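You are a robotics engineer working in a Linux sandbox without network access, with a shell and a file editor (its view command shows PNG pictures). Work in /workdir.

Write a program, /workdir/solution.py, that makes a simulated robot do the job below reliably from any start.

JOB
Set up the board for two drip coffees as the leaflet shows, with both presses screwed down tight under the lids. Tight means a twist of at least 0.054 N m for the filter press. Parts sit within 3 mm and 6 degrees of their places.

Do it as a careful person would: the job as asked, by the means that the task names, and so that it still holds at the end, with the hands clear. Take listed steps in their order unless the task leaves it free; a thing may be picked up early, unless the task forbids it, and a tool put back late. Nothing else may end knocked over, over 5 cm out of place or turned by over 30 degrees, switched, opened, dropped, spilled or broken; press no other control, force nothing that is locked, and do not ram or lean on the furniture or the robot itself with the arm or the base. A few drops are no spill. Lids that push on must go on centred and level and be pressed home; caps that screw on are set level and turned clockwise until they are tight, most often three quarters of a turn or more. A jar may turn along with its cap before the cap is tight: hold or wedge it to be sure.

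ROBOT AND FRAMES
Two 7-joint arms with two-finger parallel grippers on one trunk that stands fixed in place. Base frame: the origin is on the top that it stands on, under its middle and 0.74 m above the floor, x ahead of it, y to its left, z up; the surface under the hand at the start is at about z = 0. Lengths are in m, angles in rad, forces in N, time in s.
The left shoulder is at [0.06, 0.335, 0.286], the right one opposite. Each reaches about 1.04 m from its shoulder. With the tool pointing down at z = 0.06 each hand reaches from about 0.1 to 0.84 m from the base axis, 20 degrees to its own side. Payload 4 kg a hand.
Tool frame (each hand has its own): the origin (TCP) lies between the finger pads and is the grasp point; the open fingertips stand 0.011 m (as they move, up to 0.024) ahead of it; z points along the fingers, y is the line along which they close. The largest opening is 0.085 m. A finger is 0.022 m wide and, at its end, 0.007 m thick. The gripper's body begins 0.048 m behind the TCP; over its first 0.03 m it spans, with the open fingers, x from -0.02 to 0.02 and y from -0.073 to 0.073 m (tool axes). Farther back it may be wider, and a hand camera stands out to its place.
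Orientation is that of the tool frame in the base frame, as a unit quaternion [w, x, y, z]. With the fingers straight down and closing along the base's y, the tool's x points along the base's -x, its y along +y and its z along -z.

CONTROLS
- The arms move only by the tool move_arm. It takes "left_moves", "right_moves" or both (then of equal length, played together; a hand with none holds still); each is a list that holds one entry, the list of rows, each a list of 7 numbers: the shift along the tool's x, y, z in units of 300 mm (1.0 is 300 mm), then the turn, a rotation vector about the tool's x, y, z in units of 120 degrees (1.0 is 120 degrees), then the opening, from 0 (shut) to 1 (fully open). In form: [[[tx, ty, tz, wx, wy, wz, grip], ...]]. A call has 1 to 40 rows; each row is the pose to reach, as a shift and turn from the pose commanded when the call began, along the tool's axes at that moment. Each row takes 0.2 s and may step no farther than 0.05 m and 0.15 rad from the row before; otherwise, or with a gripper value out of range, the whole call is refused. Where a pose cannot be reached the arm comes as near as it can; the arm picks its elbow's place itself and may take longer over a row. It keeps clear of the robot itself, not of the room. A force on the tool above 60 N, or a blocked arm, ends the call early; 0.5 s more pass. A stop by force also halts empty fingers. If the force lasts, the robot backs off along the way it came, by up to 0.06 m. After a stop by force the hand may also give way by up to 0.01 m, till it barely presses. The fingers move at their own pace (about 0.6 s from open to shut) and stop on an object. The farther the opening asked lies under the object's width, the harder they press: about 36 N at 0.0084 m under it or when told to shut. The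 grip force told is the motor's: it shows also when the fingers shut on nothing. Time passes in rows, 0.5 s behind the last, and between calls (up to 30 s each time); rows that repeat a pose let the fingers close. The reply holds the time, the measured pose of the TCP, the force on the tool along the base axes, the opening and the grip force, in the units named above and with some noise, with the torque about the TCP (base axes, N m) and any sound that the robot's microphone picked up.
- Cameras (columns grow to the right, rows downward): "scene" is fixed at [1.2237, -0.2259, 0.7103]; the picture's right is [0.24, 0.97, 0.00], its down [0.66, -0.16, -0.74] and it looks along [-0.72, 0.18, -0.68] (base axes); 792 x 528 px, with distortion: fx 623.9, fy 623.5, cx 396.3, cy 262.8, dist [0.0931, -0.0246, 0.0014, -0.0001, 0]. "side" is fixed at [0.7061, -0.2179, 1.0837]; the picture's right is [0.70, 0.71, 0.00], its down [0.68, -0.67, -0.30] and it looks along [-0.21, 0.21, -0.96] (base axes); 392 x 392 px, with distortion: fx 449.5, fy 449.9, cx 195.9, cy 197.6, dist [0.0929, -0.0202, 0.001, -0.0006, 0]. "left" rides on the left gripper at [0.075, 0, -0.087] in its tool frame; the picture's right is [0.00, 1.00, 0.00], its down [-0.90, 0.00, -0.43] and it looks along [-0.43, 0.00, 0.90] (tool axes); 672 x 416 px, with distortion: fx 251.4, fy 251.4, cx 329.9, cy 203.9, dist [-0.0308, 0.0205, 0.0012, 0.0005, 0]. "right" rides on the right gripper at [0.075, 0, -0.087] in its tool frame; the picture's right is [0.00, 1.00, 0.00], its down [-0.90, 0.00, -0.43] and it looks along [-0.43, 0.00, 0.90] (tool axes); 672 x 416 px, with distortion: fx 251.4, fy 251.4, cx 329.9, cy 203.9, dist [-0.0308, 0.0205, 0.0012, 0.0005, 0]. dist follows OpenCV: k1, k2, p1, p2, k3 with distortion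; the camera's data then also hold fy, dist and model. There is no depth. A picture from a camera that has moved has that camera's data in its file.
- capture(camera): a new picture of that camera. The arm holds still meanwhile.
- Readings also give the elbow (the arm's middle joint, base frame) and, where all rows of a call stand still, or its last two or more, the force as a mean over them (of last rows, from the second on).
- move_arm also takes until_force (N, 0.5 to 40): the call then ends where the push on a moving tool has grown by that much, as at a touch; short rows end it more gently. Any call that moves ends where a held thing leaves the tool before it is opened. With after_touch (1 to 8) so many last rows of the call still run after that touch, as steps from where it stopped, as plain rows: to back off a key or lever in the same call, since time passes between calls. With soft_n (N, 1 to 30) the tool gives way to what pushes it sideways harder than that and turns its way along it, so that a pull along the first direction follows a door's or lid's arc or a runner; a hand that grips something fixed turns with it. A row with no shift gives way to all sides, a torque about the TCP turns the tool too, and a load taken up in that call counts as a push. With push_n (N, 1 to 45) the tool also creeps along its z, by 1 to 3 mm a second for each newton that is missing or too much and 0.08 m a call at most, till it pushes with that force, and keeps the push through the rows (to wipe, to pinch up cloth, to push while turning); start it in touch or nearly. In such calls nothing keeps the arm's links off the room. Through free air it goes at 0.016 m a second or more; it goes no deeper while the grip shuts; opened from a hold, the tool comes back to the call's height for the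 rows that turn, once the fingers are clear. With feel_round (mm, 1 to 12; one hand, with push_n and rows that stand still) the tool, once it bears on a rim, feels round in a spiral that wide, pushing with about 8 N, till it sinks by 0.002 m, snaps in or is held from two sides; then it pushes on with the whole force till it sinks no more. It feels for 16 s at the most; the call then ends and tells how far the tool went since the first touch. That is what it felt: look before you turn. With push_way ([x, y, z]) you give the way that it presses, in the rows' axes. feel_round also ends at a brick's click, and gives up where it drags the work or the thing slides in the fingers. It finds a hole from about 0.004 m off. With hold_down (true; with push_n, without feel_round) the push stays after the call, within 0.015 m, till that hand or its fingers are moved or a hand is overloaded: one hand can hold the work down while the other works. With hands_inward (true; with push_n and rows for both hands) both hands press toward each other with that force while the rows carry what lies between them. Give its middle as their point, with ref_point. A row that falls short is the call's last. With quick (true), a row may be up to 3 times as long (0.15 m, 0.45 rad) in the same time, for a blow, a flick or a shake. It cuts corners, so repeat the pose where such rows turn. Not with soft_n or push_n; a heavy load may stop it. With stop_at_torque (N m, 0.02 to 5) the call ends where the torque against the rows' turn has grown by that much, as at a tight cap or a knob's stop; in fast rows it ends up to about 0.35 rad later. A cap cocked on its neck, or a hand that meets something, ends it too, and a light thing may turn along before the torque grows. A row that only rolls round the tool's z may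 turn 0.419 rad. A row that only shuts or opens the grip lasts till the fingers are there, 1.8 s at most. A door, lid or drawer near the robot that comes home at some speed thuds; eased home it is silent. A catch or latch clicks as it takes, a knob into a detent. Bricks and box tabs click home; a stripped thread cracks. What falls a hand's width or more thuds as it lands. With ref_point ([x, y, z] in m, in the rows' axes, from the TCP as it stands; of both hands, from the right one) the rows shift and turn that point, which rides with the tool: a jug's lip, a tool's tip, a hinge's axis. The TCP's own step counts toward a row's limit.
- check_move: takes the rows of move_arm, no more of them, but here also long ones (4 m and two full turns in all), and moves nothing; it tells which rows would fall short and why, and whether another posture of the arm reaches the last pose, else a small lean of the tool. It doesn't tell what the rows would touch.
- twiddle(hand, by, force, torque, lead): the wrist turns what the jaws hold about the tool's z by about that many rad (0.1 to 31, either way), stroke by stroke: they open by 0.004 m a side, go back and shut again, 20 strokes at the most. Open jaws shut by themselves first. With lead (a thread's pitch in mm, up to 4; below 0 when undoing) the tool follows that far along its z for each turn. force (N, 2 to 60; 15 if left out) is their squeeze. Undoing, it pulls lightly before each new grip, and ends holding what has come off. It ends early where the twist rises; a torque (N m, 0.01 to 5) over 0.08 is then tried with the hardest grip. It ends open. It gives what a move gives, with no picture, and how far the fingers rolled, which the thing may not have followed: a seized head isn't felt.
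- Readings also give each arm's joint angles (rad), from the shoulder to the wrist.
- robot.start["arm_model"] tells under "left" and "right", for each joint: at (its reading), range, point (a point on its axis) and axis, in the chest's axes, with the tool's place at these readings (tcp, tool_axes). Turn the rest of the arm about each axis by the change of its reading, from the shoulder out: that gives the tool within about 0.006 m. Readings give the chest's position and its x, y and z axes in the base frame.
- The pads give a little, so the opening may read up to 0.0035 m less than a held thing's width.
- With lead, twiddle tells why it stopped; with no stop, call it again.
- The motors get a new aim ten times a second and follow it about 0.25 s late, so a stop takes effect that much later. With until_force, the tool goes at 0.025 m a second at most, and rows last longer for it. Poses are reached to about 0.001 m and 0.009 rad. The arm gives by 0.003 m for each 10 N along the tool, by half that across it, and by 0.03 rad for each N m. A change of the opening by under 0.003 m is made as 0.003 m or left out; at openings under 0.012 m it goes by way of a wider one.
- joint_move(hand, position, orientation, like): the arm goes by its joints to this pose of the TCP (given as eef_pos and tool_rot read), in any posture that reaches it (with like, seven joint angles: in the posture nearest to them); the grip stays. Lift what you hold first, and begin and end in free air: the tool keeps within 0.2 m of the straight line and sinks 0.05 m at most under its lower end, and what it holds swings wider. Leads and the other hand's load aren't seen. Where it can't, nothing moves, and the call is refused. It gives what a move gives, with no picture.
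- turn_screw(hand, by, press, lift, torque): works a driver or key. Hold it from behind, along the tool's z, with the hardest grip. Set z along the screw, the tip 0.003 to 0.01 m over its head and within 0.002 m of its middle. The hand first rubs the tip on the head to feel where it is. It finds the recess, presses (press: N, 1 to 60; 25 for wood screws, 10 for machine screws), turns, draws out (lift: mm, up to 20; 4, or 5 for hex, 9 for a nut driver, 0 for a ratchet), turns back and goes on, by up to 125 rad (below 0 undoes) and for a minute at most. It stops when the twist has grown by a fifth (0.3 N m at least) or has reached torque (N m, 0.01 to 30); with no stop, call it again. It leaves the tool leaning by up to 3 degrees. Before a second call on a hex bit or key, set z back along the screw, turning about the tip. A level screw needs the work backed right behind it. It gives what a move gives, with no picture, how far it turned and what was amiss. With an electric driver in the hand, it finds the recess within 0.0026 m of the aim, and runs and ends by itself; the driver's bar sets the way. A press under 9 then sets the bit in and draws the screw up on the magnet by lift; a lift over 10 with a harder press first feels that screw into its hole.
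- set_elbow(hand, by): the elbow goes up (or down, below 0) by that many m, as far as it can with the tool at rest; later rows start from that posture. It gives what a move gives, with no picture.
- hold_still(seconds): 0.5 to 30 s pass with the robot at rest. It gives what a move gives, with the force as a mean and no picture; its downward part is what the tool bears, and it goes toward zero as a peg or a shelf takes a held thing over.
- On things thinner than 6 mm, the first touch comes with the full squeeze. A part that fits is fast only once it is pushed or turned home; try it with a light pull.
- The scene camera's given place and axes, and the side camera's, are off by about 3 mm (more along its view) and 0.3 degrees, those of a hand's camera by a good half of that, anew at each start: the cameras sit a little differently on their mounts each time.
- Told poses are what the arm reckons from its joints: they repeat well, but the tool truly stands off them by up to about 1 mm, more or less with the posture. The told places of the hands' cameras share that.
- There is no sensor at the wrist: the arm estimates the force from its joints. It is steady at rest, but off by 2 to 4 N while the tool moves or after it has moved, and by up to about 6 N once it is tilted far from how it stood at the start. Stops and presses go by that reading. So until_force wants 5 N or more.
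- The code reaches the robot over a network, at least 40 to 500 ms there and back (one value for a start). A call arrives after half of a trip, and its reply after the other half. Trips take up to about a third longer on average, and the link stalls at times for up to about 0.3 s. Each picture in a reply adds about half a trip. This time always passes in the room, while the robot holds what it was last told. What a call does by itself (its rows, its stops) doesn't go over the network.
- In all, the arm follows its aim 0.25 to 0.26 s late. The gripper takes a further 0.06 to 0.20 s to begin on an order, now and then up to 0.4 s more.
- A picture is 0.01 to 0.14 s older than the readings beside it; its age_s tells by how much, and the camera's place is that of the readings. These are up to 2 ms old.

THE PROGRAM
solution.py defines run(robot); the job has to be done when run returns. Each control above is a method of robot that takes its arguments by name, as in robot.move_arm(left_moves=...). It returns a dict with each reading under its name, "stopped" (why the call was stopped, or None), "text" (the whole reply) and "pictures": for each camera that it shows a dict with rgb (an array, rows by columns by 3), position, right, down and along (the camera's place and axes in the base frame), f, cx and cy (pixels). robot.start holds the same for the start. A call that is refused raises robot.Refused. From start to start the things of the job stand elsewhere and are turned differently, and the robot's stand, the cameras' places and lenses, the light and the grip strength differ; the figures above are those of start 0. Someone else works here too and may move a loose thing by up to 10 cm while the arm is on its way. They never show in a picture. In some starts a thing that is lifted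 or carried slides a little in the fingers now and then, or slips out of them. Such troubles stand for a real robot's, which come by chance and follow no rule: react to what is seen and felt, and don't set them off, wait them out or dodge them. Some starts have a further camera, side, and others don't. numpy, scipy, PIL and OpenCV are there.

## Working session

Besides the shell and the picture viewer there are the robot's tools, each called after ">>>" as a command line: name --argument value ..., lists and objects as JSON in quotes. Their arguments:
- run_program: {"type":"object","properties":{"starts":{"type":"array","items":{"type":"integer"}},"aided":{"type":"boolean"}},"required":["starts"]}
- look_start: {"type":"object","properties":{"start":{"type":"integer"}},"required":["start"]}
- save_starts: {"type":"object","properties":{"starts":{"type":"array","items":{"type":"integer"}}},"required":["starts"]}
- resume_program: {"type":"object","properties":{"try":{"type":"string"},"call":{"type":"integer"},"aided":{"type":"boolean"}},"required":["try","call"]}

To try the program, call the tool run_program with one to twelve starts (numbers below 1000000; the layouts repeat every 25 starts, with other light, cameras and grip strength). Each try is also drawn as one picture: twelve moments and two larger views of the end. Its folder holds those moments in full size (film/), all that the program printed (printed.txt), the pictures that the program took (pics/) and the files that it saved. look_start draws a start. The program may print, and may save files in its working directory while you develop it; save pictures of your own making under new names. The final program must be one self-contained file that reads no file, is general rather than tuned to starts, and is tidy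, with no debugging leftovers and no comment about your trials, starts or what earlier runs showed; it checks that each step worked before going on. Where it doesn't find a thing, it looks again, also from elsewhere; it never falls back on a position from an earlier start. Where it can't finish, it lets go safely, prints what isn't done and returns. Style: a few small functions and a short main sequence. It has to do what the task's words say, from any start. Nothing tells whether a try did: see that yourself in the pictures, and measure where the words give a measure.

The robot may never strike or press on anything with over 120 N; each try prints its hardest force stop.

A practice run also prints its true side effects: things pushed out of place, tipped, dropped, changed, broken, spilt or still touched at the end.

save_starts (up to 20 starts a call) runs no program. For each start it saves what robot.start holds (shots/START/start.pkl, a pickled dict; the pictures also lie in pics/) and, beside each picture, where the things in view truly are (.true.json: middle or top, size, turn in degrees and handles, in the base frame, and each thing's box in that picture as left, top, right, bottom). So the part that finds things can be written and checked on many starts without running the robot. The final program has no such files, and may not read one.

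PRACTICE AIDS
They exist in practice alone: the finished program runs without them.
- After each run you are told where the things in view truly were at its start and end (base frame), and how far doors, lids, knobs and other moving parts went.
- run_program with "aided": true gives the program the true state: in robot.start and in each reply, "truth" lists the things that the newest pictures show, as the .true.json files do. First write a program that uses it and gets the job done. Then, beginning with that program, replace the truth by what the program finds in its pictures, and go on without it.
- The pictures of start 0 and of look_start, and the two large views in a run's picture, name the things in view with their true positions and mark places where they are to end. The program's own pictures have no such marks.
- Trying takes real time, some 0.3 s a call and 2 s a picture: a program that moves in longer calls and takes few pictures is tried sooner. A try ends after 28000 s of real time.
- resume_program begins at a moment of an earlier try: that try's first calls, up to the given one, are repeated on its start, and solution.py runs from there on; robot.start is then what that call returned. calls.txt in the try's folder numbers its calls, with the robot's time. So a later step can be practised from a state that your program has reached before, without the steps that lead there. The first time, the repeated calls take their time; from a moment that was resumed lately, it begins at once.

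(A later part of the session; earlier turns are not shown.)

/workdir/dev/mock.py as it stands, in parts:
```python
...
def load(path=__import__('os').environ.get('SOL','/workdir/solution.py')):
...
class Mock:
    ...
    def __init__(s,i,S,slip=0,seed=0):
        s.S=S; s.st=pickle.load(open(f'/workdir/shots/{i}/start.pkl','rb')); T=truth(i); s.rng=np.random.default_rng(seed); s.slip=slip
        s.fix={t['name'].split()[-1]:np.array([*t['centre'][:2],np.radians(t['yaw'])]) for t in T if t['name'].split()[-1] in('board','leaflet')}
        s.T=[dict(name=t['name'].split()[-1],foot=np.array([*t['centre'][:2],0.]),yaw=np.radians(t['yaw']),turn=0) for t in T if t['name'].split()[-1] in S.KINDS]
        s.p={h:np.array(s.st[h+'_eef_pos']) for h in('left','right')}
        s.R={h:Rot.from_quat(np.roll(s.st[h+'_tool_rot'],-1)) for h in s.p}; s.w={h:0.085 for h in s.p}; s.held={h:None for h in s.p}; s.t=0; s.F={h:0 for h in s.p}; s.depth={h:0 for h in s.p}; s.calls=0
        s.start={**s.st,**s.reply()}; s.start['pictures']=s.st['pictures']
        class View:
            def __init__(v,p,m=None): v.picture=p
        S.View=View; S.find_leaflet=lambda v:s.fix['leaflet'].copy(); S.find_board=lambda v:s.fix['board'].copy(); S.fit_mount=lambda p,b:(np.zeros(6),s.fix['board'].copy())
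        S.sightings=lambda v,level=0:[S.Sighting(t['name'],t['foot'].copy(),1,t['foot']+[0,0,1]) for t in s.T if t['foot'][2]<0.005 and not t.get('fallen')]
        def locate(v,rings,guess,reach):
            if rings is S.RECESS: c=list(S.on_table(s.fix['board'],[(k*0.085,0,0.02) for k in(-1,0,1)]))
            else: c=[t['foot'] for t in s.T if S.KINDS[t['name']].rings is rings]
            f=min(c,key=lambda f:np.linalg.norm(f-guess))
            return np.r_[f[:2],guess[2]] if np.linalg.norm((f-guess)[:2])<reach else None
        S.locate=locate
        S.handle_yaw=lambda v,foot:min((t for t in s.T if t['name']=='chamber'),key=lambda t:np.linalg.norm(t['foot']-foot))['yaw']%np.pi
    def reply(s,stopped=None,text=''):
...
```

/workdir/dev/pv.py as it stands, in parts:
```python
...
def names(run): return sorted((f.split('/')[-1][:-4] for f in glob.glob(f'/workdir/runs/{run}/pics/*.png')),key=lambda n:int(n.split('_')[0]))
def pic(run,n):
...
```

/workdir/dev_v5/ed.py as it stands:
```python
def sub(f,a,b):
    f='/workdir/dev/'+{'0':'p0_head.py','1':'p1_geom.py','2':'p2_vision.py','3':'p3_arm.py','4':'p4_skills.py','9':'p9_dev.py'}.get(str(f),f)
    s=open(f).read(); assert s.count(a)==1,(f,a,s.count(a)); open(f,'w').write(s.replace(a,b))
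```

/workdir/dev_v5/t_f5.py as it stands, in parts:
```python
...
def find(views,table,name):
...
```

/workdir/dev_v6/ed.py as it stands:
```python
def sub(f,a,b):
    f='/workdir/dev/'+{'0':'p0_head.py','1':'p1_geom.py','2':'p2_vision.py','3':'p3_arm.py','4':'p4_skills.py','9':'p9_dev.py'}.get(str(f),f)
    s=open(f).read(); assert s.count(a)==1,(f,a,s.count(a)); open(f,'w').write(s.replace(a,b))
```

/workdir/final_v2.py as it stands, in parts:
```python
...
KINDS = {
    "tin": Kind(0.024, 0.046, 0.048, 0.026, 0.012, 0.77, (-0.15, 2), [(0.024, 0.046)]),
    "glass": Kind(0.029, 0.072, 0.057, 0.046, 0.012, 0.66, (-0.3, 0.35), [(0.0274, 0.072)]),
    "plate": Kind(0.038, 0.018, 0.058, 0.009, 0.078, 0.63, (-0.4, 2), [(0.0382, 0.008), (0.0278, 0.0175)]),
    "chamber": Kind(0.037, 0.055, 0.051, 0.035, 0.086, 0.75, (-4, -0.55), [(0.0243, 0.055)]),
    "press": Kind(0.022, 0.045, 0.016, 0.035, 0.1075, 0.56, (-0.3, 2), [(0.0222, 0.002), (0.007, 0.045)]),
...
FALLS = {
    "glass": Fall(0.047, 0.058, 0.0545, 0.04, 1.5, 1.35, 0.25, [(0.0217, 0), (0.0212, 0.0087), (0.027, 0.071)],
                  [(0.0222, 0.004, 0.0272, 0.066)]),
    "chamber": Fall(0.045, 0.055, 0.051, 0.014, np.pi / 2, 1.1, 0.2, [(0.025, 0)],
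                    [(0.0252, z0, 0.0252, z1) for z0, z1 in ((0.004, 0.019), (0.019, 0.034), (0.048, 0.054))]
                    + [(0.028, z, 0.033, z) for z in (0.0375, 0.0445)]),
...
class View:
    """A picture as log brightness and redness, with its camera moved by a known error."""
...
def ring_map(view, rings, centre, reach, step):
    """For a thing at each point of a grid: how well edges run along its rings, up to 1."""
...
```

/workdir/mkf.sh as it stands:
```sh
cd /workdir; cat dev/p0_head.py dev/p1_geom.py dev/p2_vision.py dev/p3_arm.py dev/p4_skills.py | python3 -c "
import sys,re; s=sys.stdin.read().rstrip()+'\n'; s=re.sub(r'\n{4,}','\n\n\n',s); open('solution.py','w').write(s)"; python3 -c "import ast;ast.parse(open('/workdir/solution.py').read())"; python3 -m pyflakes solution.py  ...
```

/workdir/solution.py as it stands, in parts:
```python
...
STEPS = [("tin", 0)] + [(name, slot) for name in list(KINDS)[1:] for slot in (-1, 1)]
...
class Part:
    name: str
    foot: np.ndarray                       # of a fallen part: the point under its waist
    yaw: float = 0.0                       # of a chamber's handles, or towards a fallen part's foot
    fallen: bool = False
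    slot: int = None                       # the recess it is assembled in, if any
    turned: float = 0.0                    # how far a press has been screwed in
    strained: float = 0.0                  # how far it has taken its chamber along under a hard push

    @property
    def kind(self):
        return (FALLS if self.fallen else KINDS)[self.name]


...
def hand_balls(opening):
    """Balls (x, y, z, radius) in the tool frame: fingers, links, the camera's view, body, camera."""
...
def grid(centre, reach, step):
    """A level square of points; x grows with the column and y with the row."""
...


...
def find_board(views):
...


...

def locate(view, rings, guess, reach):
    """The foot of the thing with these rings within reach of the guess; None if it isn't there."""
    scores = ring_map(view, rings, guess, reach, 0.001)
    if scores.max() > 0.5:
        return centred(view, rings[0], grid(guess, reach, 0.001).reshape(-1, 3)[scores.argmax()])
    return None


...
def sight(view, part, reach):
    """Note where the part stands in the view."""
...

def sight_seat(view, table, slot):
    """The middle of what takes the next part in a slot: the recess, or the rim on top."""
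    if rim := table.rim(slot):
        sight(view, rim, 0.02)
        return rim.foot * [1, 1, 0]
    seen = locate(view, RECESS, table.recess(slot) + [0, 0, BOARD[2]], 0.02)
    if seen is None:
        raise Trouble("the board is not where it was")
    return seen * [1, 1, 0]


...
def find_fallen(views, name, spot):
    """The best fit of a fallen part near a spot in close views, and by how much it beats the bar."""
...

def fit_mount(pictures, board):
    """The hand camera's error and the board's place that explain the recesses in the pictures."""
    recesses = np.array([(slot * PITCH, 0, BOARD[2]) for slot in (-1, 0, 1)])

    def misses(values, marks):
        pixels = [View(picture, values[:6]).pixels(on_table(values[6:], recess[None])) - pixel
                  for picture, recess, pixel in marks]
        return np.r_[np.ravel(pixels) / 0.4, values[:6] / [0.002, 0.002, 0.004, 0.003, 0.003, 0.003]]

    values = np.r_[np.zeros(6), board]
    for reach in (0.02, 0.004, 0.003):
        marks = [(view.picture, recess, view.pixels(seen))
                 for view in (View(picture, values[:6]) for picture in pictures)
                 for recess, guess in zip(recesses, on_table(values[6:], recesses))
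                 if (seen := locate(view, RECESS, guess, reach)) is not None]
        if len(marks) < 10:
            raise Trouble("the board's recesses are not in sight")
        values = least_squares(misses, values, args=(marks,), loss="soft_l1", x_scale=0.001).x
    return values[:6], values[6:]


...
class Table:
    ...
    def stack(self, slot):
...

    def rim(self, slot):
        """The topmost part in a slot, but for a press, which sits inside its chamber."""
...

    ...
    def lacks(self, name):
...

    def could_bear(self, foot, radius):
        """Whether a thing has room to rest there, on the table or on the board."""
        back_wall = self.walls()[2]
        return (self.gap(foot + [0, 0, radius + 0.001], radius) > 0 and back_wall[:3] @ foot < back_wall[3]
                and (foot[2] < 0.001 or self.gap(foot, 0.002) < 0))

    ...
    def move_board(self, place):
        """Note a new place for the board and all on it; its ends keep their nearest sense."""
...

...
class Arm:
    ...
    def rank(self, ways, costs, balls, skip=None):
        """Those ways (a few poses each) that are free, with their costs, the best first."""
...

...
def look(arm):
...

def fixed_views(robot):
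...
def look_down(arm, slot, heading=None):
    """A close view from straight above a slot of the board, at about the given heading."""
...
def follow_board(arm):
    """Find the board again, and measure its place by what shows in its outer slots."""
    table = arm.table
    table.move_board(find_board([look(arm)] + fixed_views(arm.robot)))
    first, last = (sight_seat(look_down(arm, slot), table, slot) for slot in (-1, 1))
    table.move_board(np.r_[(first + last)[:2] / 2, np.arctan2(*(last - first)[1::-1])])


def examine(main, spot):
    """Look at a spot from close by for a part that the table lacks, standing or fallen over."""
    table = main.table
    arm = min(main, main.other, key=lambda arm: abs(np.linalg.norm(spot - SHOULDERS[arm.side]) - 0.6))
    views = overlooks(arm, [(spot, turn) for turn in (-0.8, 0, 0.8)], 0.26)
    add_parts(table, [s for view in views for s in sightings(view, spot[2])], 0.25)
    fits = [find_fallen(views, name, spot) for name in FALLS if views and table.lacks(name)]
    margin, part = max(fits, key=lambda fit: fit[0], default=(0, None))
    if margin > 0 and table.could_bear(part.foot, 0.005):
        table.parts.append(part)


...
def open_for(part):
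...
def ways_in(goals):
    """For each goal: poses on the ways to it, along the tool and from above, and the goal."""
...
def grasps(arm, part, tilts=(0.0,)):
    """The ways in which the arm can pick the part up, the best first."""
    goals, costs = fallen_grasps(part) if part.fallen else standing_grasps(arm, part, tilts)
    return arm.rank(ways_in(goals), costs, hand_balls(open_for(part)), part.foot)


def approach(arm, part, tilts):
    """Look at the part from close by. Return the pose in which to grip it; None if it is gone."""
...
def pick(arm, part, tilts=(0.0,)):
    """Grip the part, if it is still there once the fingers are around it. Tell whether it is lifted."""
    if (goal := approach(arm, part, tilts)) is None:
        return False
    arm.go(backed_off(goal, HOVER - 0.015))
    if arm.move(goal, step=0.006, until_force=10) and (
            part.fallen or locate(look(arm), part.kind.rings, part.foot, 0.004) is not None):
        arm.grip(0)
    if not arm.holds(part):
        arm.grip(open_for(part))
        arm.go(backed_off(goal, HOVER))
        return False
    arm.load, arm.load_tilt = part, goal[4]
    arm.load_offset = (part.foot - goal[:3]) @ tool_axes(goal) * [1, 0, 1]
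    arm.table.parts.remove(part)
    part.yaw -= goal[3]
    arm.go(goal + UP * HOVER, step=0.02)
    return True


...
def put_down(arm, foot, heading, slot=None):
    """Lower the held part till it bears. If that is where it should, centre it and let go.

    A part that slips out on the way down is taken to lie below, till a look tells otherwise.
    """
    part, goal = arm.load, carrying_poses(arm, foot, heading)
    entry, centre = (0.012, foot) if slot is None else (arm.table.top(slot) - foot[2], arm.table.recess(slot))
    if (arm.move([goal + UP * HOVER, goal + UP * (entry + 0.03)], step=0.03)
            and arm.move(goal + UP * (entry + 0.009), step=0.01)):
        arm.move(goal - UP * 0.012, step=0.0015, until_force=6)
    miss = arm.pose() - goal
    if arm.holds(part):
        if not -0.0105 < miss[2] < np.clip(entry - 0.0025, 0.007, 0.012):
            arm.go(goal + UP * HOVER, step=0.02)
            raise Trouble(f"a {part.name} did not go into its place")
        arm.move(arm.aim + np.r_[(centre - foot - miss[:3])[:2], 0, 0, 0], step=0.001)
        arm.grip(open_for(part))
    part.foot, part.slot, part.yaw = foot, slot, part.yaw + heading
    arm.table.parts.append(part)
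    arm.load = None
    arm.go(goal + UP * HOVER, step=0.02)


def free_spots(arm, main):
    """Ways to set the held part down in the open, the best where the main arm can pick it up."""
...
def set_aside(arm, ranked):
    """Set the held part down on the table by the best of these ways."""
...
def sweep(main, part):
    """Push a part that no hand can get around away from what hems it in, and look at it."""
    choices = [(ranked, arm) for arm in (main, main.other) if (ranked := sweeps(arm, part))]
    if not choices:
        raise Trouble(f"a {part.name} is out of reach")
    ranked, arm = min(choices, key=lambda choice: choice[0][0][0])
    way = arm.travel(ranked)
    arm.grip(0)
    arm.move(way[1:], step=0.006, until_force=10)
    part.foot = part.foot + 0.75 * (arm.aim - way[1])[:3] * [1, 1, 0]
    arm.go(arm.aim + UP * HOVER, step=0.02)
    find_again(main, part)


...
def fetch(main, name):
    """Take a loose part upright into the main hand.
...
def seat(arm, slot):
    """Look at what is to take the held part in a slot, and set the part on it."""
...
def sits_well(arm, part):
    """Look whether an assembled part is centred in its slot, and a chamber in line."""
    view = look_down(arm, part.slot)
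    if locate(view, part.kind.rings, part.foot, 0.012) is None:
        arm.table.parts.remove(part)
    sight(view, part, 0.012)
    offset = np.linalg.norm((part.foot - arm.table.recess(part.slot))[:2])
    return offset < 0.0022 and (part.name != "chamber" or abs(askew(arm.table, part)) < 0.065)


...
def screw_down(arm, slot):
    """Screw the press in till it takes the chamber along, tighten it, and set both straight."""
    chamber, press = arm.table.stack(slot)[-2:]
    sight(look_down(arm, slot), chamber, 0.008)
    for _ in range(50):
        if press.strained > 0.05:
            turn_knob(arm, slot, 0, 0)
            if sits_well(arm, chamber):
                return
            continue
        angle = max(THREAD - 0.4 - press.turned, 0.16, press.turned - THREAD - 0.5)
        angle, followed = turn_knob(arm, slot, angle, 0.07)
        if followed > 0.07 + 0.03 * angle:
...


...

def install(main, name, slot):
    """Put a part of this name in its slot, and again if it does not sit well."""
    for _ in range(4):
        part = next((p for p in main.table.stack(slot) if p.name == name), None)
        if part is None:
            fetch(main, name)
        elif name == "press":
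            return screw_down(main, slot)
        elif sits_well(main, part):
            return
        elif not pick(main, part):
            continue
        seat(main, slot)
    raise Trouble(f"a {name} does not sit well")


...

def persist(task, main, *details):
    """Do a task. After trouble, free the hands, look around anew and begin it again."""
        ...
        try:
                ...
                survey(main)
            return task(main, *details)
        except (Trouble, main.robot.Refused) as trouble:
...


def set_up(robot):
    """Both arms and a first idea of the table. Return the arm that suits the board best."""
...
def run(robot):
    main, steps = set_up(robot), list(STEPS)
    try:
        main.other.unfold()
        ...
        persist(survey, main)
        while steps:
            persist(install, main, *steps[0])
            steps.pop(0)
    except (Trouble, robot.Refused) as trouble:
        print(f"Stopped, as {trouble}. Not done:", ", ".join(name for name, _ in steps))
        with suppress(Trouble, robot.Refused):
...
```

View /workdir/v/a.png

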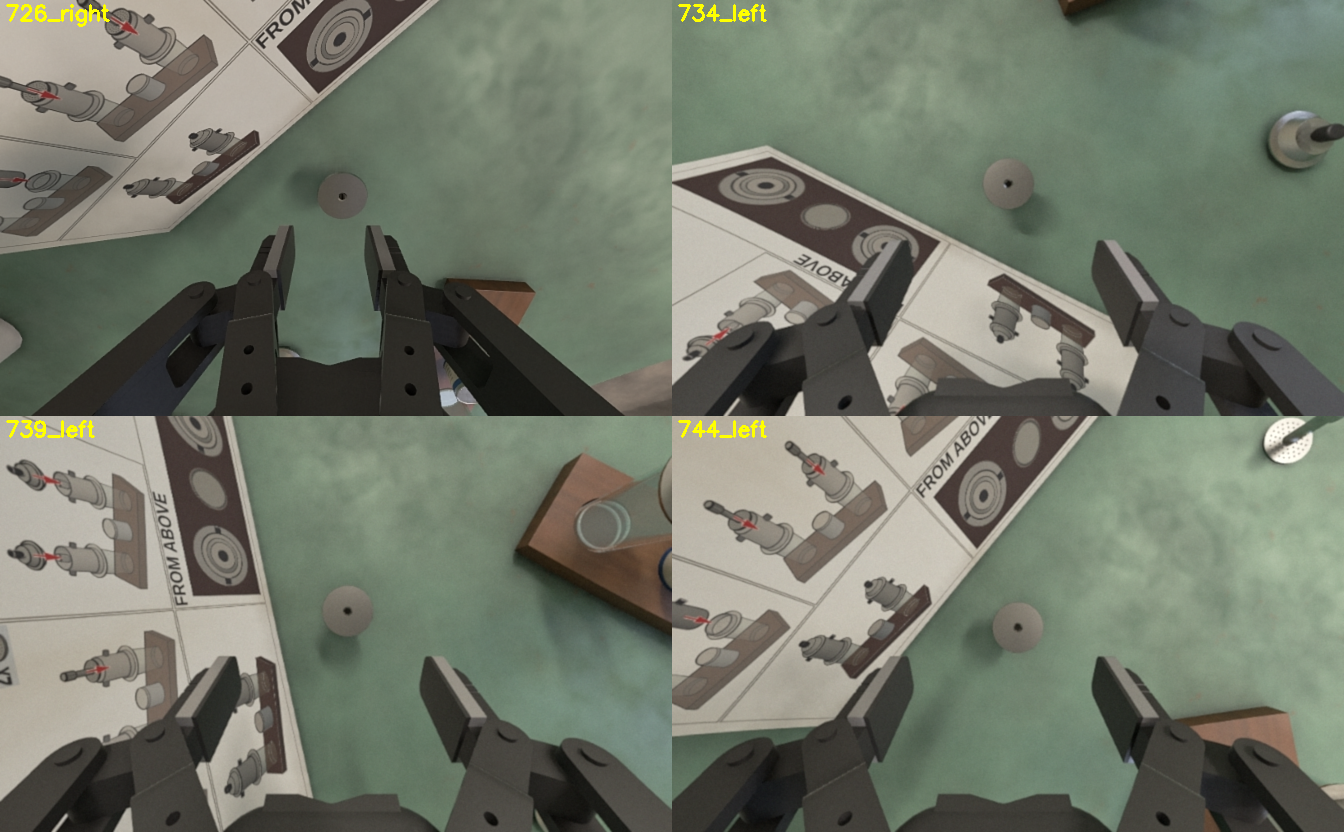

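```bash
cd /workdir && cat > dev/t_up.py <<'E'
import sys; sys.path.insert(0,'/workdir/dev'); sys.path.insert(0,'/workdir')
from pv import *
import final_v2 as S, os
def aim(j):
    p,a=np.array(j['position']),np.array(j['along']); return p+a*0.26
for d in sorted(glob.glob('/workdir/runs/0[234]*')):
    r=d.split('/')[-1]
    if not os.path.isdir(d+'/pics'): continue
    groups=[]
    for n in names(r):
        if n[-4:] in('cene','side') or not os.path.exists(f'{d}/pics/{n}.json'): continue
        j=json.load(open(f'{d}/pics/{n}.json')); q=aim(j)
        if min(abs(q[2]),abs(q[2]-0.02))<0.002:
            if groups and np.linalg.norm(groups[-1][0]-q)<0.004 and len(groups[-1][1])<3: groups[-1][1].append(n)
            else: groups.append((q,[n]))
    groups=[g for g in groups if len(g[1])>=2][:14]
    for q,ns in groups:
        views=[S.View(pic(r,n)) for n in ns]; q[2]=round(q[2],2); out=[]
        for k,f in S.FALLS.items():
            ring=(f.rings[0][0],S.KINDS[k].height-f.rings[0][1])
            m=np.mean([S.ring_map(v,[ring],q,0.04,0.001) for v in views],0)
            out.append(f'{k} {m.max():.2f}')
        if max(float(o.split()[1]) for o in out)>0.35: print(r,ns,q.round(3),out,flush=True)
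E
timeout 550 python3 dev/t_up.py
```

```text
022_start1 ['248_right', '256_right'] [ 0.233 -0.152 -0.   ] ['glass 0.48', 'chamber 0.45', 'press 0.28', 'lid 0.24']
022_start1 ['299_right', '306_right'] [ 0.245  0.028 -0.   ] ['glass 0.43', 'chamber 0.47', 'press 0.28', 'lid 0.22']
022_start1 ['356_right', '358_right', '370_right'] [ 0.418 -0.061  0.02 ] ['glass 0.23', 'chamber 0.26', 'press 0.42', 'lid 0.29']
022_start1 ['372_right', '384_right', '386_right'] [ 0.417 -0.062  0.02 ] ['glass 0.27', 'chamber 0.26', 'press 0.45', 'lid 0.37']
022_start1 ['398_right', '400_right', '412_right'] [ 0.418 -0.063  0.02 ] ['glass 0.32', 'chamber 0.28', 'press 0.46', 'lid 0.36']
022_start1 ['423_right', '425_right'] [ 0.419 -0.065  0.02 ] ['glass 0.37', 'chamber 0.35', 'press 0.44', 'lid 0.39']
022_start1 ['436_right', '438_right'] [ 0.392 -0.11   0.02 ] ['glass 0.36', 'chamber 0.30', 'press 0.34', 'lid 0.44']
022_start1 ['459_right', '461_right'] [ 0.399 -0.082  0.02 ] ['glass 0.39', 'chamber 0.33', 'press 0.37', 'lid 0.44']
022_start1 ['473_right', '475_right'] [ 0.409 -0.072  0.02 ] ['glass 0.40', 'chamber 0.37', 'press 0.36', 'lid 0.47']
022_start12 ['369_left', '377_left'] [ 0.591 -0.036 -0.   ] ['glass 0.57', 'chamber 0.53', 'press 0.38', 'lid 0.31']
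022_start12 ['396_left', '403_left'] [ 0.302 -0.134 -0.   ] ['glass 0.50', 'chamber 0.46', 'press 0.31', 'lid 0.31']
022_start12 ['464_left', '466_left', '478_left'] [0.404 0.08  0.02 ] ['glass 0.41', 'chamber 0.43', 'press 0.43', 'lid 0.44']
022_start12 ['490_left', '492_left', '504_left'] [0.403 0.08  0.02 ] ['glass 0.44', 'chamber 0.44', 'press 0.38', 'lid 0.39']
022_start12 ['506_left', '517_left'] [0.401 0.079 0.02 ] ['glass 0.45', 'chamber 0.40', 'press 0.42', 'lid 0.43']
022_start12 ['544_left', '546_left'] [0.371 0.095 0.02 ] ['glass 0.43', 'chamber 0.36', 'press 0.46', 'lid 0.45']
022_start12 ['567_left', '569_left'] [0.394 0.083 0.02 ] ['glass 0.59', 'chamber 0.37', 'press 0.39', 'lid 0.49']
022_start15 ['352_right', '402_right', '409_right'] [ 0.159 -0.144 -0.   ] ['glass 0.67', 'chamber 0.65', 'press 0.37', 'lid 0.35']
022_start15 ['538_right', '545_right'] [ 0.369  0.103 -0.   ] ['glass 0.48', 'chamber 0.48', 'press 0.37', 'lid 0.30']
022_start15 ['591_right', '593_right', '603_right'] [0.174 0.289 0.02 ] ['glass 0.26', 'chamber 0.27', 'press 0.47', 'lid 0.37']
022_start15 ['606_right', '616_right', '618_right'] [0.174 0.288 0.02 ] ['glass 0.27', 'chamber 0.27', 'press 0.48', 'lid 0.41']
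022_start15 ['629_right', '631_right', '641_right'] [0.173 0.288 0.02 ] ['glass 0.28', 'chamber 0.28', 'press 0.47', 'lid 0.42']
022_start15 ['643_right', '653_right', '656_right'] [0.173 0.287 0.02 ] ['glass 0.26', 'chamber 0.27', 'press 0.44', 'lid 0.43']
022_start15 ['666_right', '668_right', '678_right'] [0.173 0.288 0.02 ] ['glass 0.28', 'chamber 0.27', 'press 0.45', 'lid 0.41']
022_start15 ['680_right', '691_right'] [0.173 0.287 0.02 ] ['glass 0.28', 'chamber 0.27', 'press 0.45', 'lid 0.41']
022_start15 ['750_right', '752_right'] [0.175 0.246 0.02 ] ['glass 0.45', 'chamber 0.44', 'press 0.45', 'lid 0.37']
022_start15 ['820_right', '822_right', '834_right'] [0.318 0.197 0.02 ] ['glass 0.28', 'chamber 0.29', 'press 0.42', 'lid 0.43']
022_start15 ['836_right', '847_right', '859_right'] [0.318 0.196 0.02 ] ['glass 0.30', 'chamber 0.28', 'press 0.41', 'lid 0.43']
022_start15 ['870_right', '872_right'] [0.322 0.193 0.02 ] ['glass 0.42', 'chamber 0.39', 'press 0.41', 'lid 0.45']
022_start17 ['359_left', '361_left', '373_left'] [ 0.201 -0.041  0.02 ] ['glass 0.26', 'chamber 0.25', 'press 0.42', 'lid 0.37']
022_start17 ['385_left', '387_left', '399_left'] [ 0.201 -0.04   0.02 ] ['glass 0.28', 'chamber 0.25', 'press 0.39', 'lid 0.38']
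022_start17 ['401_left', '413_left', '424_left'] [ 0.202 -0.041  0.02 ] ['glass 0.26', 'chamber 0.24', 'press 0.40', 'lid 0.35']
022_start17 ['435_left', '437_left'] [0.161 0.001 0.02 ] ['glass 0.29', 'chamber 0.28', 'press 0.49', 'lid 0.42']
022_start17 ['457_left', '459_left'] [ 0.187 -0.003  0.02 ] ['glass 0.30', 'chamber 0.31', 'press 0.48', 'lid 0.42']
022_start17 ['499_left', '501_left'] [ 0.134 -0.047  0.02 ] ['glass 0.35', 'chamber 0.29', 'press 0.53', 'lid 0.39']
022_start17 ['517_left', '519_left'] [ 0.133 -0.024  0.02 ] ['glass 0.35', 'chamber 0.35', 'press 0.49', 'lid 0.43']
022_start17 ['536_left', '538_left'] [ 0.144 -0.007  0.02 ] ['glass 0.32', 'chamber 0.32', 'press 0.50', 'lid 0.51']
022_start17 ['542_left', '546_left'] [ 0.148 -0.003  0.02 ] ['glass 0.24', 'chamber 0.32', 'press 0.37', 'lid 0.35']
022_start17 ['554_left', '556_left', '560_left'] [0.163 0.002 0.02 ] ['glass 0.27', 'chamber 0.26', 'press 0.39', 'lid 0.31']
022_start21 ['330_right', '338_right'] [ 0.36   0.005 -0.   ] ['glass 0.54', 'chamber 0.55', 'press 0.34', 'lid 0.33']
022_start21 ['355_right', '362_right'] [ 0.38   0.272 -0.   ] ['glass 0.46', 'chamber 0.47', 'press 0.34', 'lid 0.26']
022_start21 ['435_right', '437_right', '447_right'] [0.148 0.274 0.02 ] ['glass 0.30', 'chamber 0.27', 'press 0.48', 'lid 0.43']
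022_start21 ['449_right', '460_right', '471_right'] [0.148 0.273 0.02 ] ['glass 0.32', 'chamber 0.30', 'press 0.49', 'lid 0.44']
022_start21 ['473_right', '483_right', '494_right'] [0.149 0.271 0.02 ] ['glass 0.30', 'chamber 0.29', 'press 0.42', 'lid 0.37']
022_start21 ['496_right', '506_right', '508_right'] [0.148 0.269 0.02 ] ['glass 0.32', 'chamber 0.30', 'press 0.35', 'lid 0.37']
022_start3 ['286_right', '293_right'] [ 0.147  0.189 -0.   ] ['glass 0.50', 'chamber 0.49', 'press 0.31', 'lid 0.29']
022_start3 ['371_left', '373_left', '385_left'] [0.436 0.157 0.02 ] ['glass 0.44', 'chamber 0.47', 'press 0.44', 'lid 0.50']
022_start3 ['397_left', '399_left', '411_left'] [0.436 0.156 0.02 ] ['glass 0.45', 'chamber 0.48', 'press 0.46', 'lid 0.49']
022_start3 ['423_left', '425_left', '437_left'] [0.436 0.156 0.02 ] ['glass 0.41', 'chamber 0.43', 'press 0.38', 'lid 0.42']
022_start3 ['532_left', '534_left', '538_left'] [0.37  0.124 0.02 ] ['glass 0.34', 'chamber 0.27', 'press 0.36', 'lid 0.35']
022_start3 ['559_left', '561_left'] [0.381 0.153 0.02 ] ['glass 0.44', 'chamber 0.44', 'press 0.43', 'lid 0.47']
022_start5 ['313_right', '320_right'] [ 0.263 -0.034 -0.   ] ['glass 0.50', 'chamber 0.49', 'press 0.31', 'lid 0.27']
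022_start5 ['368_right', '375_right'] [ 0.241  0.044 -0.   ] ['glass 0.24', 'chamber 0.44', 'press 0.32', 'lid 0.28']
022_start5 ['424_right', '426_right', '438_right'] [ 0.406 -0.008  0.02 ] ['glass 0.28', 'chamber 0.25', 'press 0.40', 'lid 0.38']
022_start5 ['440_right', '452_right', '463_right'] [ 0.405 -0.008  0.02 ] ['glass 0.33', 'chamber 0.30', 'press 0.47', 'lid 0.43']
022_start5 ['475_right', '487_right'] [ 0.407 -0.011  0.02 ] ['glass 0.38', 'chamber 0.32', 'press 0.36', 'lid 0.39']
022_start8 ['563_left', '565_left', '576_left'] [0.443 0.203 0.02 ] ['glass 0.31', 'chamber 0.30', 'press 0.37', 'lid 0.35']
022_start8 ['590_left', '592_left'] [0.438 0.198 0.02 ] ['glass 0.36', 'chamber 0.35', 'press 0.41', 'lid 0.43']
022_start9 ['296_right', '303_right'] [ 0.287 -0.077 -0.   ] ['glass 0.49', 'chamber 0.50', 'press 0.35', 'lid 0.30']
022_start9 ['353_right', '360_right'] [ 0.445 -0.108 -0.   ] ['glass 0.26', 'chamber 0.46', 'press 0.29', 'lid 0.31']
022_start9 ['413_right', '425_right', '427_right'] [0.165 0.125 0.02 ] ['glass 0.43', 'chamber 0.39', 'press 0.51', 'lid 0.50']
022_start9 ['439_right', '451_right', '453_right'] [0.169 0.127 0.02 ] ['glass 0.41', 'chamber 0.40', 'press 0.49', 'lid 0.43']
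022_start9 ['465_right', '467_right'] [0.173 0.124 0.02 ] ['glass 0.47', 'chamber 0.44', 'press 0.37', 'lid 0.44']
025_start1 ['207_right', '276_right', '345_right'] [ 0.503 -0.162  0.02 ] ['glass 0.39', 'chamber 0.43', 'press 0.45', 'lid 0.43']
026_start10 ['318_right', '322_right'] [ 0.306  0.012 -0.   ] ['glass 0.69', 'chamber 0.83', 'press 0.47', 'lid 0.49']
028_start27 ['276_left', '279_left', '282_left'] [ 0.694  0.013 -0.   ] ['glass 0.29', 'chamber 0.28', 'press 0.34', 'lid 0.45']
028_start27 ['299_right', '302_right'] [ 0.511 -0.071  0.   ] ['glass 0.33', 'chamber 0.27', 'press 0.41', 'lid 0.34']
028_start30 ['294_left', '297_left', '300_left'] [ 0.568  0.134 -0.   ] ['glass 0.37', 'chamber 0.31', 'press 0.34', 'lid 0.28']
028_start30 ['310_right', '313_right', '316_right'] [ 0.791 -0.117  0.   ] ['glass 0.55', 'chamber 0.44', 'press 0.54', 'lid 0.50']
028_start30 ['537_right', '540_right', '543_right'] [0.441 0.115 0.   ] ['glass 0.80', 'chamber 0.80', 'press 0.65', 'lid 0.38']
028_start32 ['340_left', '343_left', '346_left'] [ 0.841  0.153 -0.   ] ['glass 0.39', 'chamber 0.34', 'press 0.50', 'lid 0.52']
028_start34 ['321_left', '324_left', '327_left'] [ 0.087 -0.199 -0.   ] ['glass 0.27', 'chamber 0.25', 'press 0.39', 'lid 0.47']
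028_start36 ['286_left', '289_left', '292_left'] [ 0.227 -0.136 -0.   ] ['glass 0.30', 'chamber 0.26', 'press 0.40', 'lid 0.44']
028_start36 ['313_left', '316_left', '319_left'] [ 0.609  0.115 -0.   ] ['glass 0.27', 'chamber 0.26', 'press 0.35', 'lid 0.44']
028_start36 ['406_right', '409_right', '412_right'] [0.301 0.137 0.   ] ['glass 0.43', 'chamber 0.36', 'press 0.55', 'lid 0.61']
028_start38 ['284_left', '288_left', '291_left'] [ 0.945  0.12  -0.   ] ['glass 0.25', 'chamber 0.24', 'press 0.41', 'lid 0.42']
028_start40 ['284_left', '287_left', '290_left'] [ 0.589  0.34  -0.   ] ['glass 0.42', 'chamber 0.35', 'press 0.54', 'lid 0.57']
028_start43 ['341_right', '344_right', '347_right'] [ 0.152  0.417 -0.   ] ['glass 0.26', 'chamber 0.22', 'press 0.41', 'lid 0.49']
029_start47 ['535_left', '540_left', '545_left'] [ 0.644  0.03  -0.   ] ['glass 0.39', 'chamber 0.36', 'press 0.38', 'lid 0.41']
029_start47 ['1215_left', '1221_left', '1224_left'] [ 0.112 -0.258 -0.   ] ['glass 0.24', 'chamber 0.20', 'press 0.39', 'lid 0.37']
029_start47 ['1276_right', '1279_right'] [ 0.971 -0.251 -0.   ] ['glass 0.79', 'chamber 0.75', 'press 0.67', 'lid 0.57']
029_start47 ['1470_left', '1476_left', '1479_left'] [ 0.111 -0.259 -0.   ] ['glass 0.23', 'chamber 0.21', 'press 0.39', 'lid 0.37']
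030_start55 ['271_right', '277_right', '282_right'] [0.299 0.073 0.   ] ['glass 0.36', 'chamber 0.33', 'press 0.43', 'lid 0.35']
030_start60 ['269_right', '275_right', '280_right'] [0.327 0.049 0.   ] ['glass 0.42', 'chamber 0.37', 'press 0.40', 'lid 0.36']
030_start60 ['290_left', '295_left', '301_left'] [ 0.219 -0.003 -0.   ] ['glass 0.27', 'chamber 0.27', 'press 0.41', 'lid 0.37']
030_start60 ['307_left', '313_left', '318_left'] [ 0.493  0.069 -0.   ] ['glass 0.41', 'chamber 0.41', 'press 0.54', 'lid 0.68']
030_start62 ['299_right', '304_right', '310_right'] [ 0.502 -0.073  0.   ] ['glass 0.40', 'chamber 0.27', 'press 0.40', 'lid 0.56']
030_start62 ['318_left', '324_left', '329_left'] [ 0.567  0.194 -0.   ] ['glass 0.70', 'chamber 0.59', 'press 0.45', 'lid 0.34']
030_start62 ['385_left', '391_left', '396_left'] [ 0.752  0.185 -0.   ] ['glass 0.56', 'chamber 0.57', 'press 0.45', 'lid 0.32']
030_start62 ['402_left', '408_left', '413_left'] [ 0.615  0.278 -0.   ] ['glass 0.73', 'chamber 0.63', 'press 0.43', 'lid 0.35']
030_start66 ['351_left', '356_left', '361_left'] [ 0.326 -0.195 -0.   ] ['glass 0.37', 'chamber 0.26', 'press 0.42', 'lid 0.60']
031_start80 ['919_right', '924_right', '929_right'] [0.442 0.108 0.   ] ['glass 0.83', 'chamber 0.67', 'press 0.54', 'lid 0.35']
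031_start89 ['470_right', '475_right', '481_right'] [0.345 0.098 0.   ] ['glass 0.34', 'chamber 0.31', 'press 0.34', 'lid 0.38']
033_start74 ['831_right', '837_right', '840_right'] [ 0.444 -0.235  0.   ] ['glass 0.38', 'chamber 0.29', 'press 0.25', 'lid 0.27']
033_start74 ['860_left', '868_left', '873_left'] [ 0.367 -0.215 -0.   ] ['glass 0.32', 'chamber 0.28', 'press 0.36', 'lid 0.33']
033_start74 ['1007_right', '1011_right', '1016_right'] [0.089 0.094 0.   ] ['glass 0.56', 'chamber 0.57', 'press 0.65', 'lid 0.69']
033_start74 ['1572_left', '1584_left'] [ 0.337 -0.233 -0.   ] ['glass 0.38', 'chamber 0.37', 'press 0.31', 'lid 0.41']
033_start74 ['1882_left', '1887_left', '1893_left'] [ 0.283 -0.212 -0.   ] ['glass 0.31', 'chamber 0.26', 'press 0.34', 'lid 0.39']
034_start74 ['809_left', '814_left', '817_left'] [ 0.349 -0.21  -0.   ] ['glass 0.24', 'chamber 0.26', 'press 0.52', 'lid 0.68']
034_start74 ['822_left', '825_left', '831_left'] [ 0.397 -0.229 -0.   ] ['glass 0.25', 'chamber 0.26', 'press 0.40', 'lid 0.46']
034_start74 ['1081_left', '1084_left', '1089_left'] [ 0.339 -0.178 -0.   ] ['glass 0.34', 'chamber 0.28', 'press 0.56', 'lid 0.74']
035_start47 ['1220_left', '1226_left', '1229_left'] [ 0.104 -0.258 -0.   ] ['glass 0.24', 'chamber 0.21', 'press 0.38', 'lid 0.38']
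035_start47 ['1238_right', '1243_right', '1248_right'] [ 0.97  -0.251  0.   ] ['glass 0.70', 'chamber 0.69', 'press 0.67', 'lid 0.55']
036_start47 ['1230_right', '1235_right', '1240_right'] [0.26  0.043 0.   ] ['glass 0.39', 'chamber 0.36', 'press 0.53', 'lid 0.60']
037_start74 ['817_left', '822_left', '825_left'] [ 0.341 -0.202 -0.   ] ['glass 0.22', 'chamber 0.24', 'press 0.52', 'lid 0.67']
037_start74 ['830_left', '833_left', '839_left'] [ 0.387 -0.221 -0.   ] ['glass 0.26', 'chamber 0.27', 'press 0.54', 'lid 0.68']
037_start74 ['933_right', '936_right', '939_right'] [ 0.644 -0.233 -0.   ] ['glass 0.28', 'chamber 0.23', 'press 0.33', 'lid 0.37']
037_start74 ['1004_right', '1010_right', '1015_right'] [ 0.521 -0.238  0.02 ] ['glass 0.67', 'chamber 0.35', 'press 0.33', 'lid 0.31']
037_start74 ['1024_left', '1029_left', '1034_left'] [ 0.46  -0.134  0.02 ] ['glass 0.38', 'chamber 0.30', 'press 0.30', 'lid 0.29']
037_start74 ['1039_left', '1044_left', '1049_left'] [ 0.436 -0.21   0.02 ] ['glass 0.38', 'chamber 0.31', 'press 0.25', 'lid 0.25']
038_start74 ['818_left', '823_left', '826_left'] [ 0.348 -0.207 -0.   ] ['glass 0.24', 'chamber 0.26', 'press 0.53', 'lid 0.67']
038_start74 ['843_left', '846_left', '853_left'] [ 0.397 -0.223 -0.   ] ['glass 0.21', 'chamber 0.25', 'press 0.32', 'lid 0.47']
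038_start74 ['1001_right', '1006_right', '1011_right'] [ 0.52  -0.238  0.02 ] ['glass 0.67', 'chamber 0.35', 'press 0.34', 'lid 0.32']
038_start74 ['1021_left', '1026_left', '1031_left'] [ 0.46  -0.134  0.02 ] ['glass 0.39', 'chamber 0.30', 'press 0.29', 'lid 0.28']
038_start74 ['1036_left', '1041_left', '1046_left'] [ 0.436 -0.21   0.02 ] ['glass 0.37', 'chamber 0.33', 'press 0.26', 'lid 0.25']
039_start47 ['1231_right', '1236_right'] [ 0.967 -0.252 -0.   ] ['glass 0.76', 'chamber 0.73', 'press 0.68', 'lid 0.54']
039_start47 ['1262_right', '1267_right', '1270_right'] [ 0.601 -0.053 -0.   ] ['glass 0.21', 'chamber 0.22', 'press 0.31', 'lid 0.38']
040_start105 ['263_right', '269_right', '274_right'] [ 1.019 -0.171  0.   ] ['glass 0.73', 'chamber 0.89', 'press 0.55', 'lid 0.64']
040_start105 ['575_right', '580_right', '585_right'] [ 1.019 -0.172  0.   ] ['glass 0.76', 'chamber 0.90', 'press 0.53', 'lid 0.63']
040_start105 ['596_right', '601_right'] [ 0.951 -0.078  0.   ] ['glass 0.36', 'chamber 0.31', 'press 0.27', 'lid 0.29']
040_start105 ['683_right', '686_right', '689_right'] [ 1.023 -0.091  0.   ] ['glass 0.21', 'chamber 0.29', 'press 0.33', 'lid 0.40']
040_start105 ['735_left', '741_left', '746_left'] [ 0.376 -0.082  0.02 ] ['glass 0.48', 'chamber 0.51', 'press 0.54', 'lid 0.76']
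047_start115 ['270_right', '283_right', '334_right'] [0.213 0.224 0.02 ] ['glass 0.64', 'chamber 0.64', 'press 0.45', 'lid 0.43']
047_start115 ['346_right', '359_right', '371_right'] [0.213 0.225 0.02 ] ['glass 0.63', 'chamber 0.64', 'press 0.45', 'lid 0.43']
047_start115 ['420_right', '432_right', '444_right'] [0.212 0.225 0.02 ] ['glass 0.63', 'chamber 0.64', 'press 0.46', 'lid 0.44']
047_start115 ['457_right', '507_right', '520_right'] [0.213 0.225 0.02 ] ['glass 0.63', 'chamber 0.64', 'press 0.46', 'lid 0.44']
047_start115 ['532_right', '544_right', '599_right'] [0.213 0.224 0.02 ] ['glass 0.63', 'chamber 0.65', 'press 0.46', 'lid 0.44']
047_start115 ['612_right', '624_right', '636_right'] [0.213 0.224 0.02 ] ['glass 0.63', 'chamber 0.64', 'press 0.45', 'lid 0.44']
047_start115 ['698_right', '711_right', '723_right'] [0.213 0.224 0.02 ] ['glass 0.63', 'chamber 0.64', 'press 0.46', 'lid 0.43']
047_start115 ['773_right', '785_right', '797_right'] [0.213 0.225 0.02 ] ['glass 0.64', 'chamber 0.64', 'press 0.46', 'lid 0.45']
047_start115 ['860_right', '872_right', '884_right'] [0.213 0.225 0.02 ] ['glass 0.64', 'chamber 0.64', 'press 0.45', 'lid 0.44']
047_start117 ['323_right', '328_right', '334_right'] [0.3   0.222 0.   ] ['glass 0.78', 'chamber 0.30', 'press 0.38', 'lid 0.17']
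047_start122 ['139_right', '145_right', '151_right'] [0.405 0.064 0.   ] ['glass 0.40', 'chamber 0.36', 'press 0.41', 'lid 0.65']
047_start122 ['734_left', '739_left', '744_left'] [ 0.558  0.15  -0.   ] ['glass 0.36', 'chamber 0.28', 'press 0.73', 'lid 0.38']
047_start122 ['834_left', '839_left', '844_left'] [ 0.56   0.151 -0.   ] ['glass 0.36', 'chamber 0.28', 'press 0.74', 'lid 0.38']
047_start122 ['968_left', '973_left', '978_left'] [ 0.557  0.151 -0.   ] ['glass 0.35', 'chamber 0.27', 'press 0.74', 'lid 0.39']
047_start122 ['1102_left', '1107_left', '1112_left'] [ 0.559  0.15  -0.   ] ['glass 0.36', 'chamber 0.28', 'press 0.72', 'lid 0.38']
047_start122 ['1237_left', '1242_left', '1247_left'] [ 0.56   0.151 -0.   ] ['glass 0.36', 'chamber 0.28', 'press 0.74', 'lid 0.38']
047_start122 ['1372_left', '1377_left', '1382_left'] [ 0.56   0.149 -0.   ] ['glass 0.36', 'chamber 0.28', 'press 0.74', 'lid 0.38']
047_start122 ['1470_left', '1475_left', '1480_left'] [0.559 0.152 0.   ] ['glass 0.36', 'chamber 0.28', 'press 0.74', 'lid 0.38']
```

```bash
cd /workdir/dev && python3 - <<'E'
from ed import sub
sub(0,'''    fallen: bool = False
    slot: int = None                       # the recess it is assembled in, if any
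''','''    fallen: bool = False
    upturned: bool = False                 # it stands on its knob
    slot: int = None                       # the recess it is assembled in, if any
    checked: bool = False                  # it has been found to sit there as it should
''')
sub(2,'''def locate(view, rings, guess, reach):
    """The foot of the thing with these rings within reach of the guess; None if it isn't there."""
    scores = ring_map(view, rings, guess, reach, 0.001)
    if scores.max() > 0.5:''','''def locate(view, rings, guess, reach, least=0.5):
    """The foot of the thing with these rings within reach of the guess; None if it isn't there."""
    scores = ring_map(view, rings, guess, reach, 0.001)
    if scores.max() > least:''')
sub(2,'''def sight_seat(view, table, slot):''','''def confirm(view, table, part):
    """Sight an assembled part, and strike it off if it has left its slot."""
    try:
        sight(view, part, 0.02)
    except Trouble:
        table.parts.remove(part)
        raise


def sight_seat(view, table, slot):''')
sub(2,'''def fit_mount(pictures, board):''','''def find_upturned(views, name, spot):
    """The best fit of a part on its knob near a spot in close views, and by how much it beats the bar."""
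    radius, height = KINDS[name].rings[0]
    scores = np.mean([ring_map(view, [(radius, KINDS[name].height - height)], spot, 0.04, 0.001)
                      for view in views], 0)
    return scores.max() - 0.65, Part(name, grid(spot, 0.04, 0.001).reshape(-1, 3)[scores.argmax()], upturned=True)


def fit_mount(pictures, board):''')
sub(3,'''    def could_bear(self, foot, radius):''','''    def open_steps(self):
        return [step for step in STEPS if not any(p.checked and (p.name, p.slot) == step for p in self.parts)]

    def could_bear(self, foot, radius):''')
sub(4,'''    table = arm.table
    table.move_board(find_board([look(arm)] + fixed_views(arm.robot)))
    first, last = (sight_seat(look_down(arm, slot), table, slot) for slot in (-1, 1))
    table.move_board(np.r_[(first + last)[:2] / 2, np.arctan2(*(last - first)[1::-1])])
''','''    table, seats = arm.table, []
    table.move_board(find_board([look(arm)] + fixed_views(arm.robot)))
    for slot in (-1, 1):
        view = look_down(arm, slot)
        if rim := table.rim(slot):
            confirm(view, table, rim)
        seats.append(sight_seat(view, table, slot)[:2])
    table.move_board(np.r_[np.mean(seats, 0), np.arctan2(*(seats[1] - seats[0])[::-1])])
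''')
sub(4,'''    fits = [find_fallen(views, name, spot) for name in FALLS if views and table.lacks(name)]
    margin, part = max(fits, key=lambda fit: fit[0], default=(0, None))
    if margin > 0 and table.could_bear(part.foot, 0.005):
        table.parts.append(part)
''','''    for find, names in ((find_fallen, FALLS), (find_upturned, ("press", "lid"))):
        fits = [find(views, name, spot) for name in names if views and table.lacks(name)]
        margin, part = max(fits, key=lambda fit: fit[0], default=(0, None))
        if margin > 0 and table.could_bear(part.foot, 0.005):
            table.parts.append(part)
''')
sub(4,'''    return arm.rank(ways_in(goals), costs, hand_balls(open_for(part)), part.foot)


def approach''','''    return [] if part.upturned else arm.rank(ways_in(goals), costs, hand_balls(open_for(part)), part.foot)


def approach''')
sub(4,"part.foot, 0.004) is not None):","part.foot, 0.004, 0.3) is not None):")
sub(4,'''        if not -0.0105 < miss[2] < np.clip(entry - 0.0025, 0.007, 0.012):''','''        if not -0.0105 < miss[2] < (0.025 if slot is None else np.clip(entry - 0.0025, 0.007, 0.012)):''')
sub(4,'''    """Push a part that no hand can get around away from what hems it in, and look at it."""''','''    """Push a part that no hand can take towards the open, which topples an upturned one; look at it."""''')
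sub(4,'''    view = look_down(arm, part.slot)
    if locate(view, part.kind.rings, part.foot, 0.012) is None:
        arm.table.parts.remove(part)
    sight(view, part, 0.012)
''','''    confirm(look_down(arm, part.slot), arm.table, part)
''')
sub(4,'''def install(main, name, slot):
    """Put a part of this name in its slot, and again if it does not sit well."""
    for _ in range(4):
        part = next((p for p in main.table.stack(slot) if p.name == name), None)
        if part is None:
            fetch(main, name)
        elif name == "press":
            return screw_down(main, slot)
        elif sits_well(main, part):
            return
        elif not pick(main, part):
            continue
        seat(main, slot)
    raise''','''def install(main):
    """Do the first open step. A part that does not sit well is stood on the table and taken anew."""
    name, slot = main.table.open_steps()[0]
    for _ in range(8):
        part = next((p for p in main.table.stack(slot) if p.name == name), None)
        if part is None:
            fetch(main, name)
            seat(main, slot)
        elif screw_down(main, slot) if name == "press" else sits_well(main, part):
            part.checked = True
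            return
        elif pick(main, part):
            set_aside(main, free_spots(main, main))
    raise''')
sub(4,'''            if sits_well(arm, chamber):
                return
''','''            if sits_well(arm, chamber):
                return True
''')
sub(4,"def persist(task, main, *details):","def persist(task, main):")
sub(4,"return task(main, *details)","return task(main)")
sub(4,'''    main, steps = set_up(robot), list(STEPS)
''','''    main = set_up(robot)
''')
sub(4,'''        while steps:
            persist(install, main, *steps[0])
            steps.pop(0)
''','''        while main.table.open_steps():
            persist(install, main)
''')
sub(4,"for name, _ in steps))","for name, _ in main.table.open_steps()))")
sub('mock.py',"def locate(v,rings,guess,reach):","def locate(v,rings,guess,reach,least=0.5):")
sub('mock.py',"        S.locate=locate\n","        S.locate=locate; S.find_upturned=lambda v,n,spot:(-1,None)\n")
E
cd /workdir && sh mkf.sh && awk 'length>115' solution.py; grep -n "def screw_down" -A22 solution.py
```

```text
1248:def screw_down(arm, slot):
1249-    """Screw the press in till it takes the chamber along, tighten it, and set both straight."""
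1250-    chamber, press = arm.table.stack(slot)[-2:]
1251-    sight(look_down(arm, slot), chamber, 0.008)
1252-    for _ in range(50):
1253-        if press.strained > 0.05:
1254-            turn_knob(arm, slot, 0, 0)
1255-            if sits_well(arm, chamber):
1256-                return True
1257-            continue
1258-        angle = max(THREAD - 0.4 - press.turned, 0.16, press.turned - THREAD - 0.5)
1259-        angle, followed = turn_knob(arm, slot, angle, 0.07)
1260-        if followed > 0.07 + 0.03 * angle:
1261-            turn_knob(arm, slot, 0, 0.07)
1262-            press.strained += tighten(arm, chamber)
1263-    raise Trouble("a press does not come tight")
1264-
1265-
1266-# ---------------------------------------------------------------- the job
1267-
1268-def install(main):
1269-    """Do the first open step. A part that does not sit well is stood on the table and taken anew."""
1270-    name, slot = main.table.open_steps()[0]
```

```bash
cd /workdir/dev && python3 - <<'E'
from ed import sub
sub(4,'''        elif screw_down(main, slot) if name == "press" else sits_well(main, part):
''','''        elif name == "press":
            return screw_down(main, slot)
        elif sits_well(main, part):
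''')
sub(4,'''            if sits_well(arm, chamber):
                return True
''','''            if sits_well(arm, chamber):
                press.checked = True
                return
''')
E
cd /workdir && sh mkf.sh && python3 - <<'E'
import sys; sys.path.insert(0,'dev')
from pv import *
import solution as S
for r,ns,q in [('047_start122',['734_left','739_left','744_left'],(0.558,0.15,0)),('047_start122',['139_right','145_right','151_right'],(0.405,0.064,0)),('030_start60',['307_left','313_left','318_left'],(0.493,0.069,0)),('034_start74',['1081_left','1084_left','1089_left'],(0.339,-0.178,0)),('033_start74',['1007_right','1011_right','1016_right'],(0.089,0.094,0)),('028_start36',['406_right','409_right','412_right'],(0.301,0.137,0))]:
    v=[S.View(pic(r,n)) for n in ns]; q=np.array(q,float)
    print(r,[(n,round(m,2),p.foot.round(3).tolist()) for n in('press','lid') for m,p in [S.find_upturned(v,n,q)]],[(n,round(S.find_fallen(v,n,q)[0],2)) for n in ('press','lid')])
E
timeout 500 python3 dev/mock.py 0 5 15 21; FALL="glass" timeout 200 python3 dev/mock.py 3 | tail -5
```

```text
047_start122 [('press', np.float64(0.08), [0.559, 0.134, 0.0]), ('lid', np.float64(-0.38), [0.564, 0.13, 0.0])] [('press', np.float64(-0.33)), ('lid', np.float64(-0.08))]
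047_start122 [('press', np.float64(-0.29), [0.365, 0.101, 0.0]), ('lid', np.float64(-0.49), [0.372, 0.096, 0.0])] [('press', np.float64(-0.28)), ('lid', np.float64(-0.28))]
030_start60 [('press', np.float64(-0.2), [0.528, 0.041, 0.0]), ('lid', np.float64(-0.38), [0.533, 0.029, 0.0])] [('press', np.float64(-0.27)), ('lid', np.float64(-0.18))]
034_start74 [('press', np.float64(-0.13), [0.349, -0.185, 0.0]), ('lid', np.float64(-0.37), [0.356, -0.18, 0.0])] [('press', np.float64(-0.06)), ('lid', np.float64(0.01))]
033_start74 [('press', np.float64(-0.02), [0.079, 0.105, 0.0]), ('lid', np.float64(0.01), [0.081, 0.101, 0.0])] [('press', np.float64(-0.11)), ('lid', np.float64(0.15))]
028_start36 [('press', np.float64(-0.11), [0.297, 0.141, 0.0]), ('lid', np.float64(-0.3), [0.303, 0.139, 0.0])] [('press', np.float64(-0.1)), ('lid', np.float64(0.28))]
0 sim 1110 calls 965 9s gl:l10 pl:l-0 pl:l-0 pr:r30 li:r10 {'rroll3.8'} slips 0 done 11 [1440, 1440]
5 sim 1093 calls 949 8s gl:l10 ch:r45 pr:l0 li:l30 {'rroll3.8'} slips 0 done 11 [1440, 1440]
15 sim 1207 calls 1037 12s ti:l-0 gl:l-0 pl:l0 ch:l-0 pr:l-0 li:l-0 li:r-10 {'rroll3.8', 'rroll2.5'} slips 0 done 11 [1440, 1440]
21 sim 1219 calls 1040 10s gl:l-0 pl:r-10 pl:r10 li:l-0 li:l-0 {'rroll3.8', 'rroll2.0'} slips 0 done 11 [1440, 1440]
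3 sim 1202 calls 1065 10s gl:l-30 gl:l51 ch:r-0 pr:r0 li:r10 {'lroll3.8'} slips 0 done 11 [1440, 1440]
     RELEASE glass 9 [ 0.374 -0.039  0.043]
     
```

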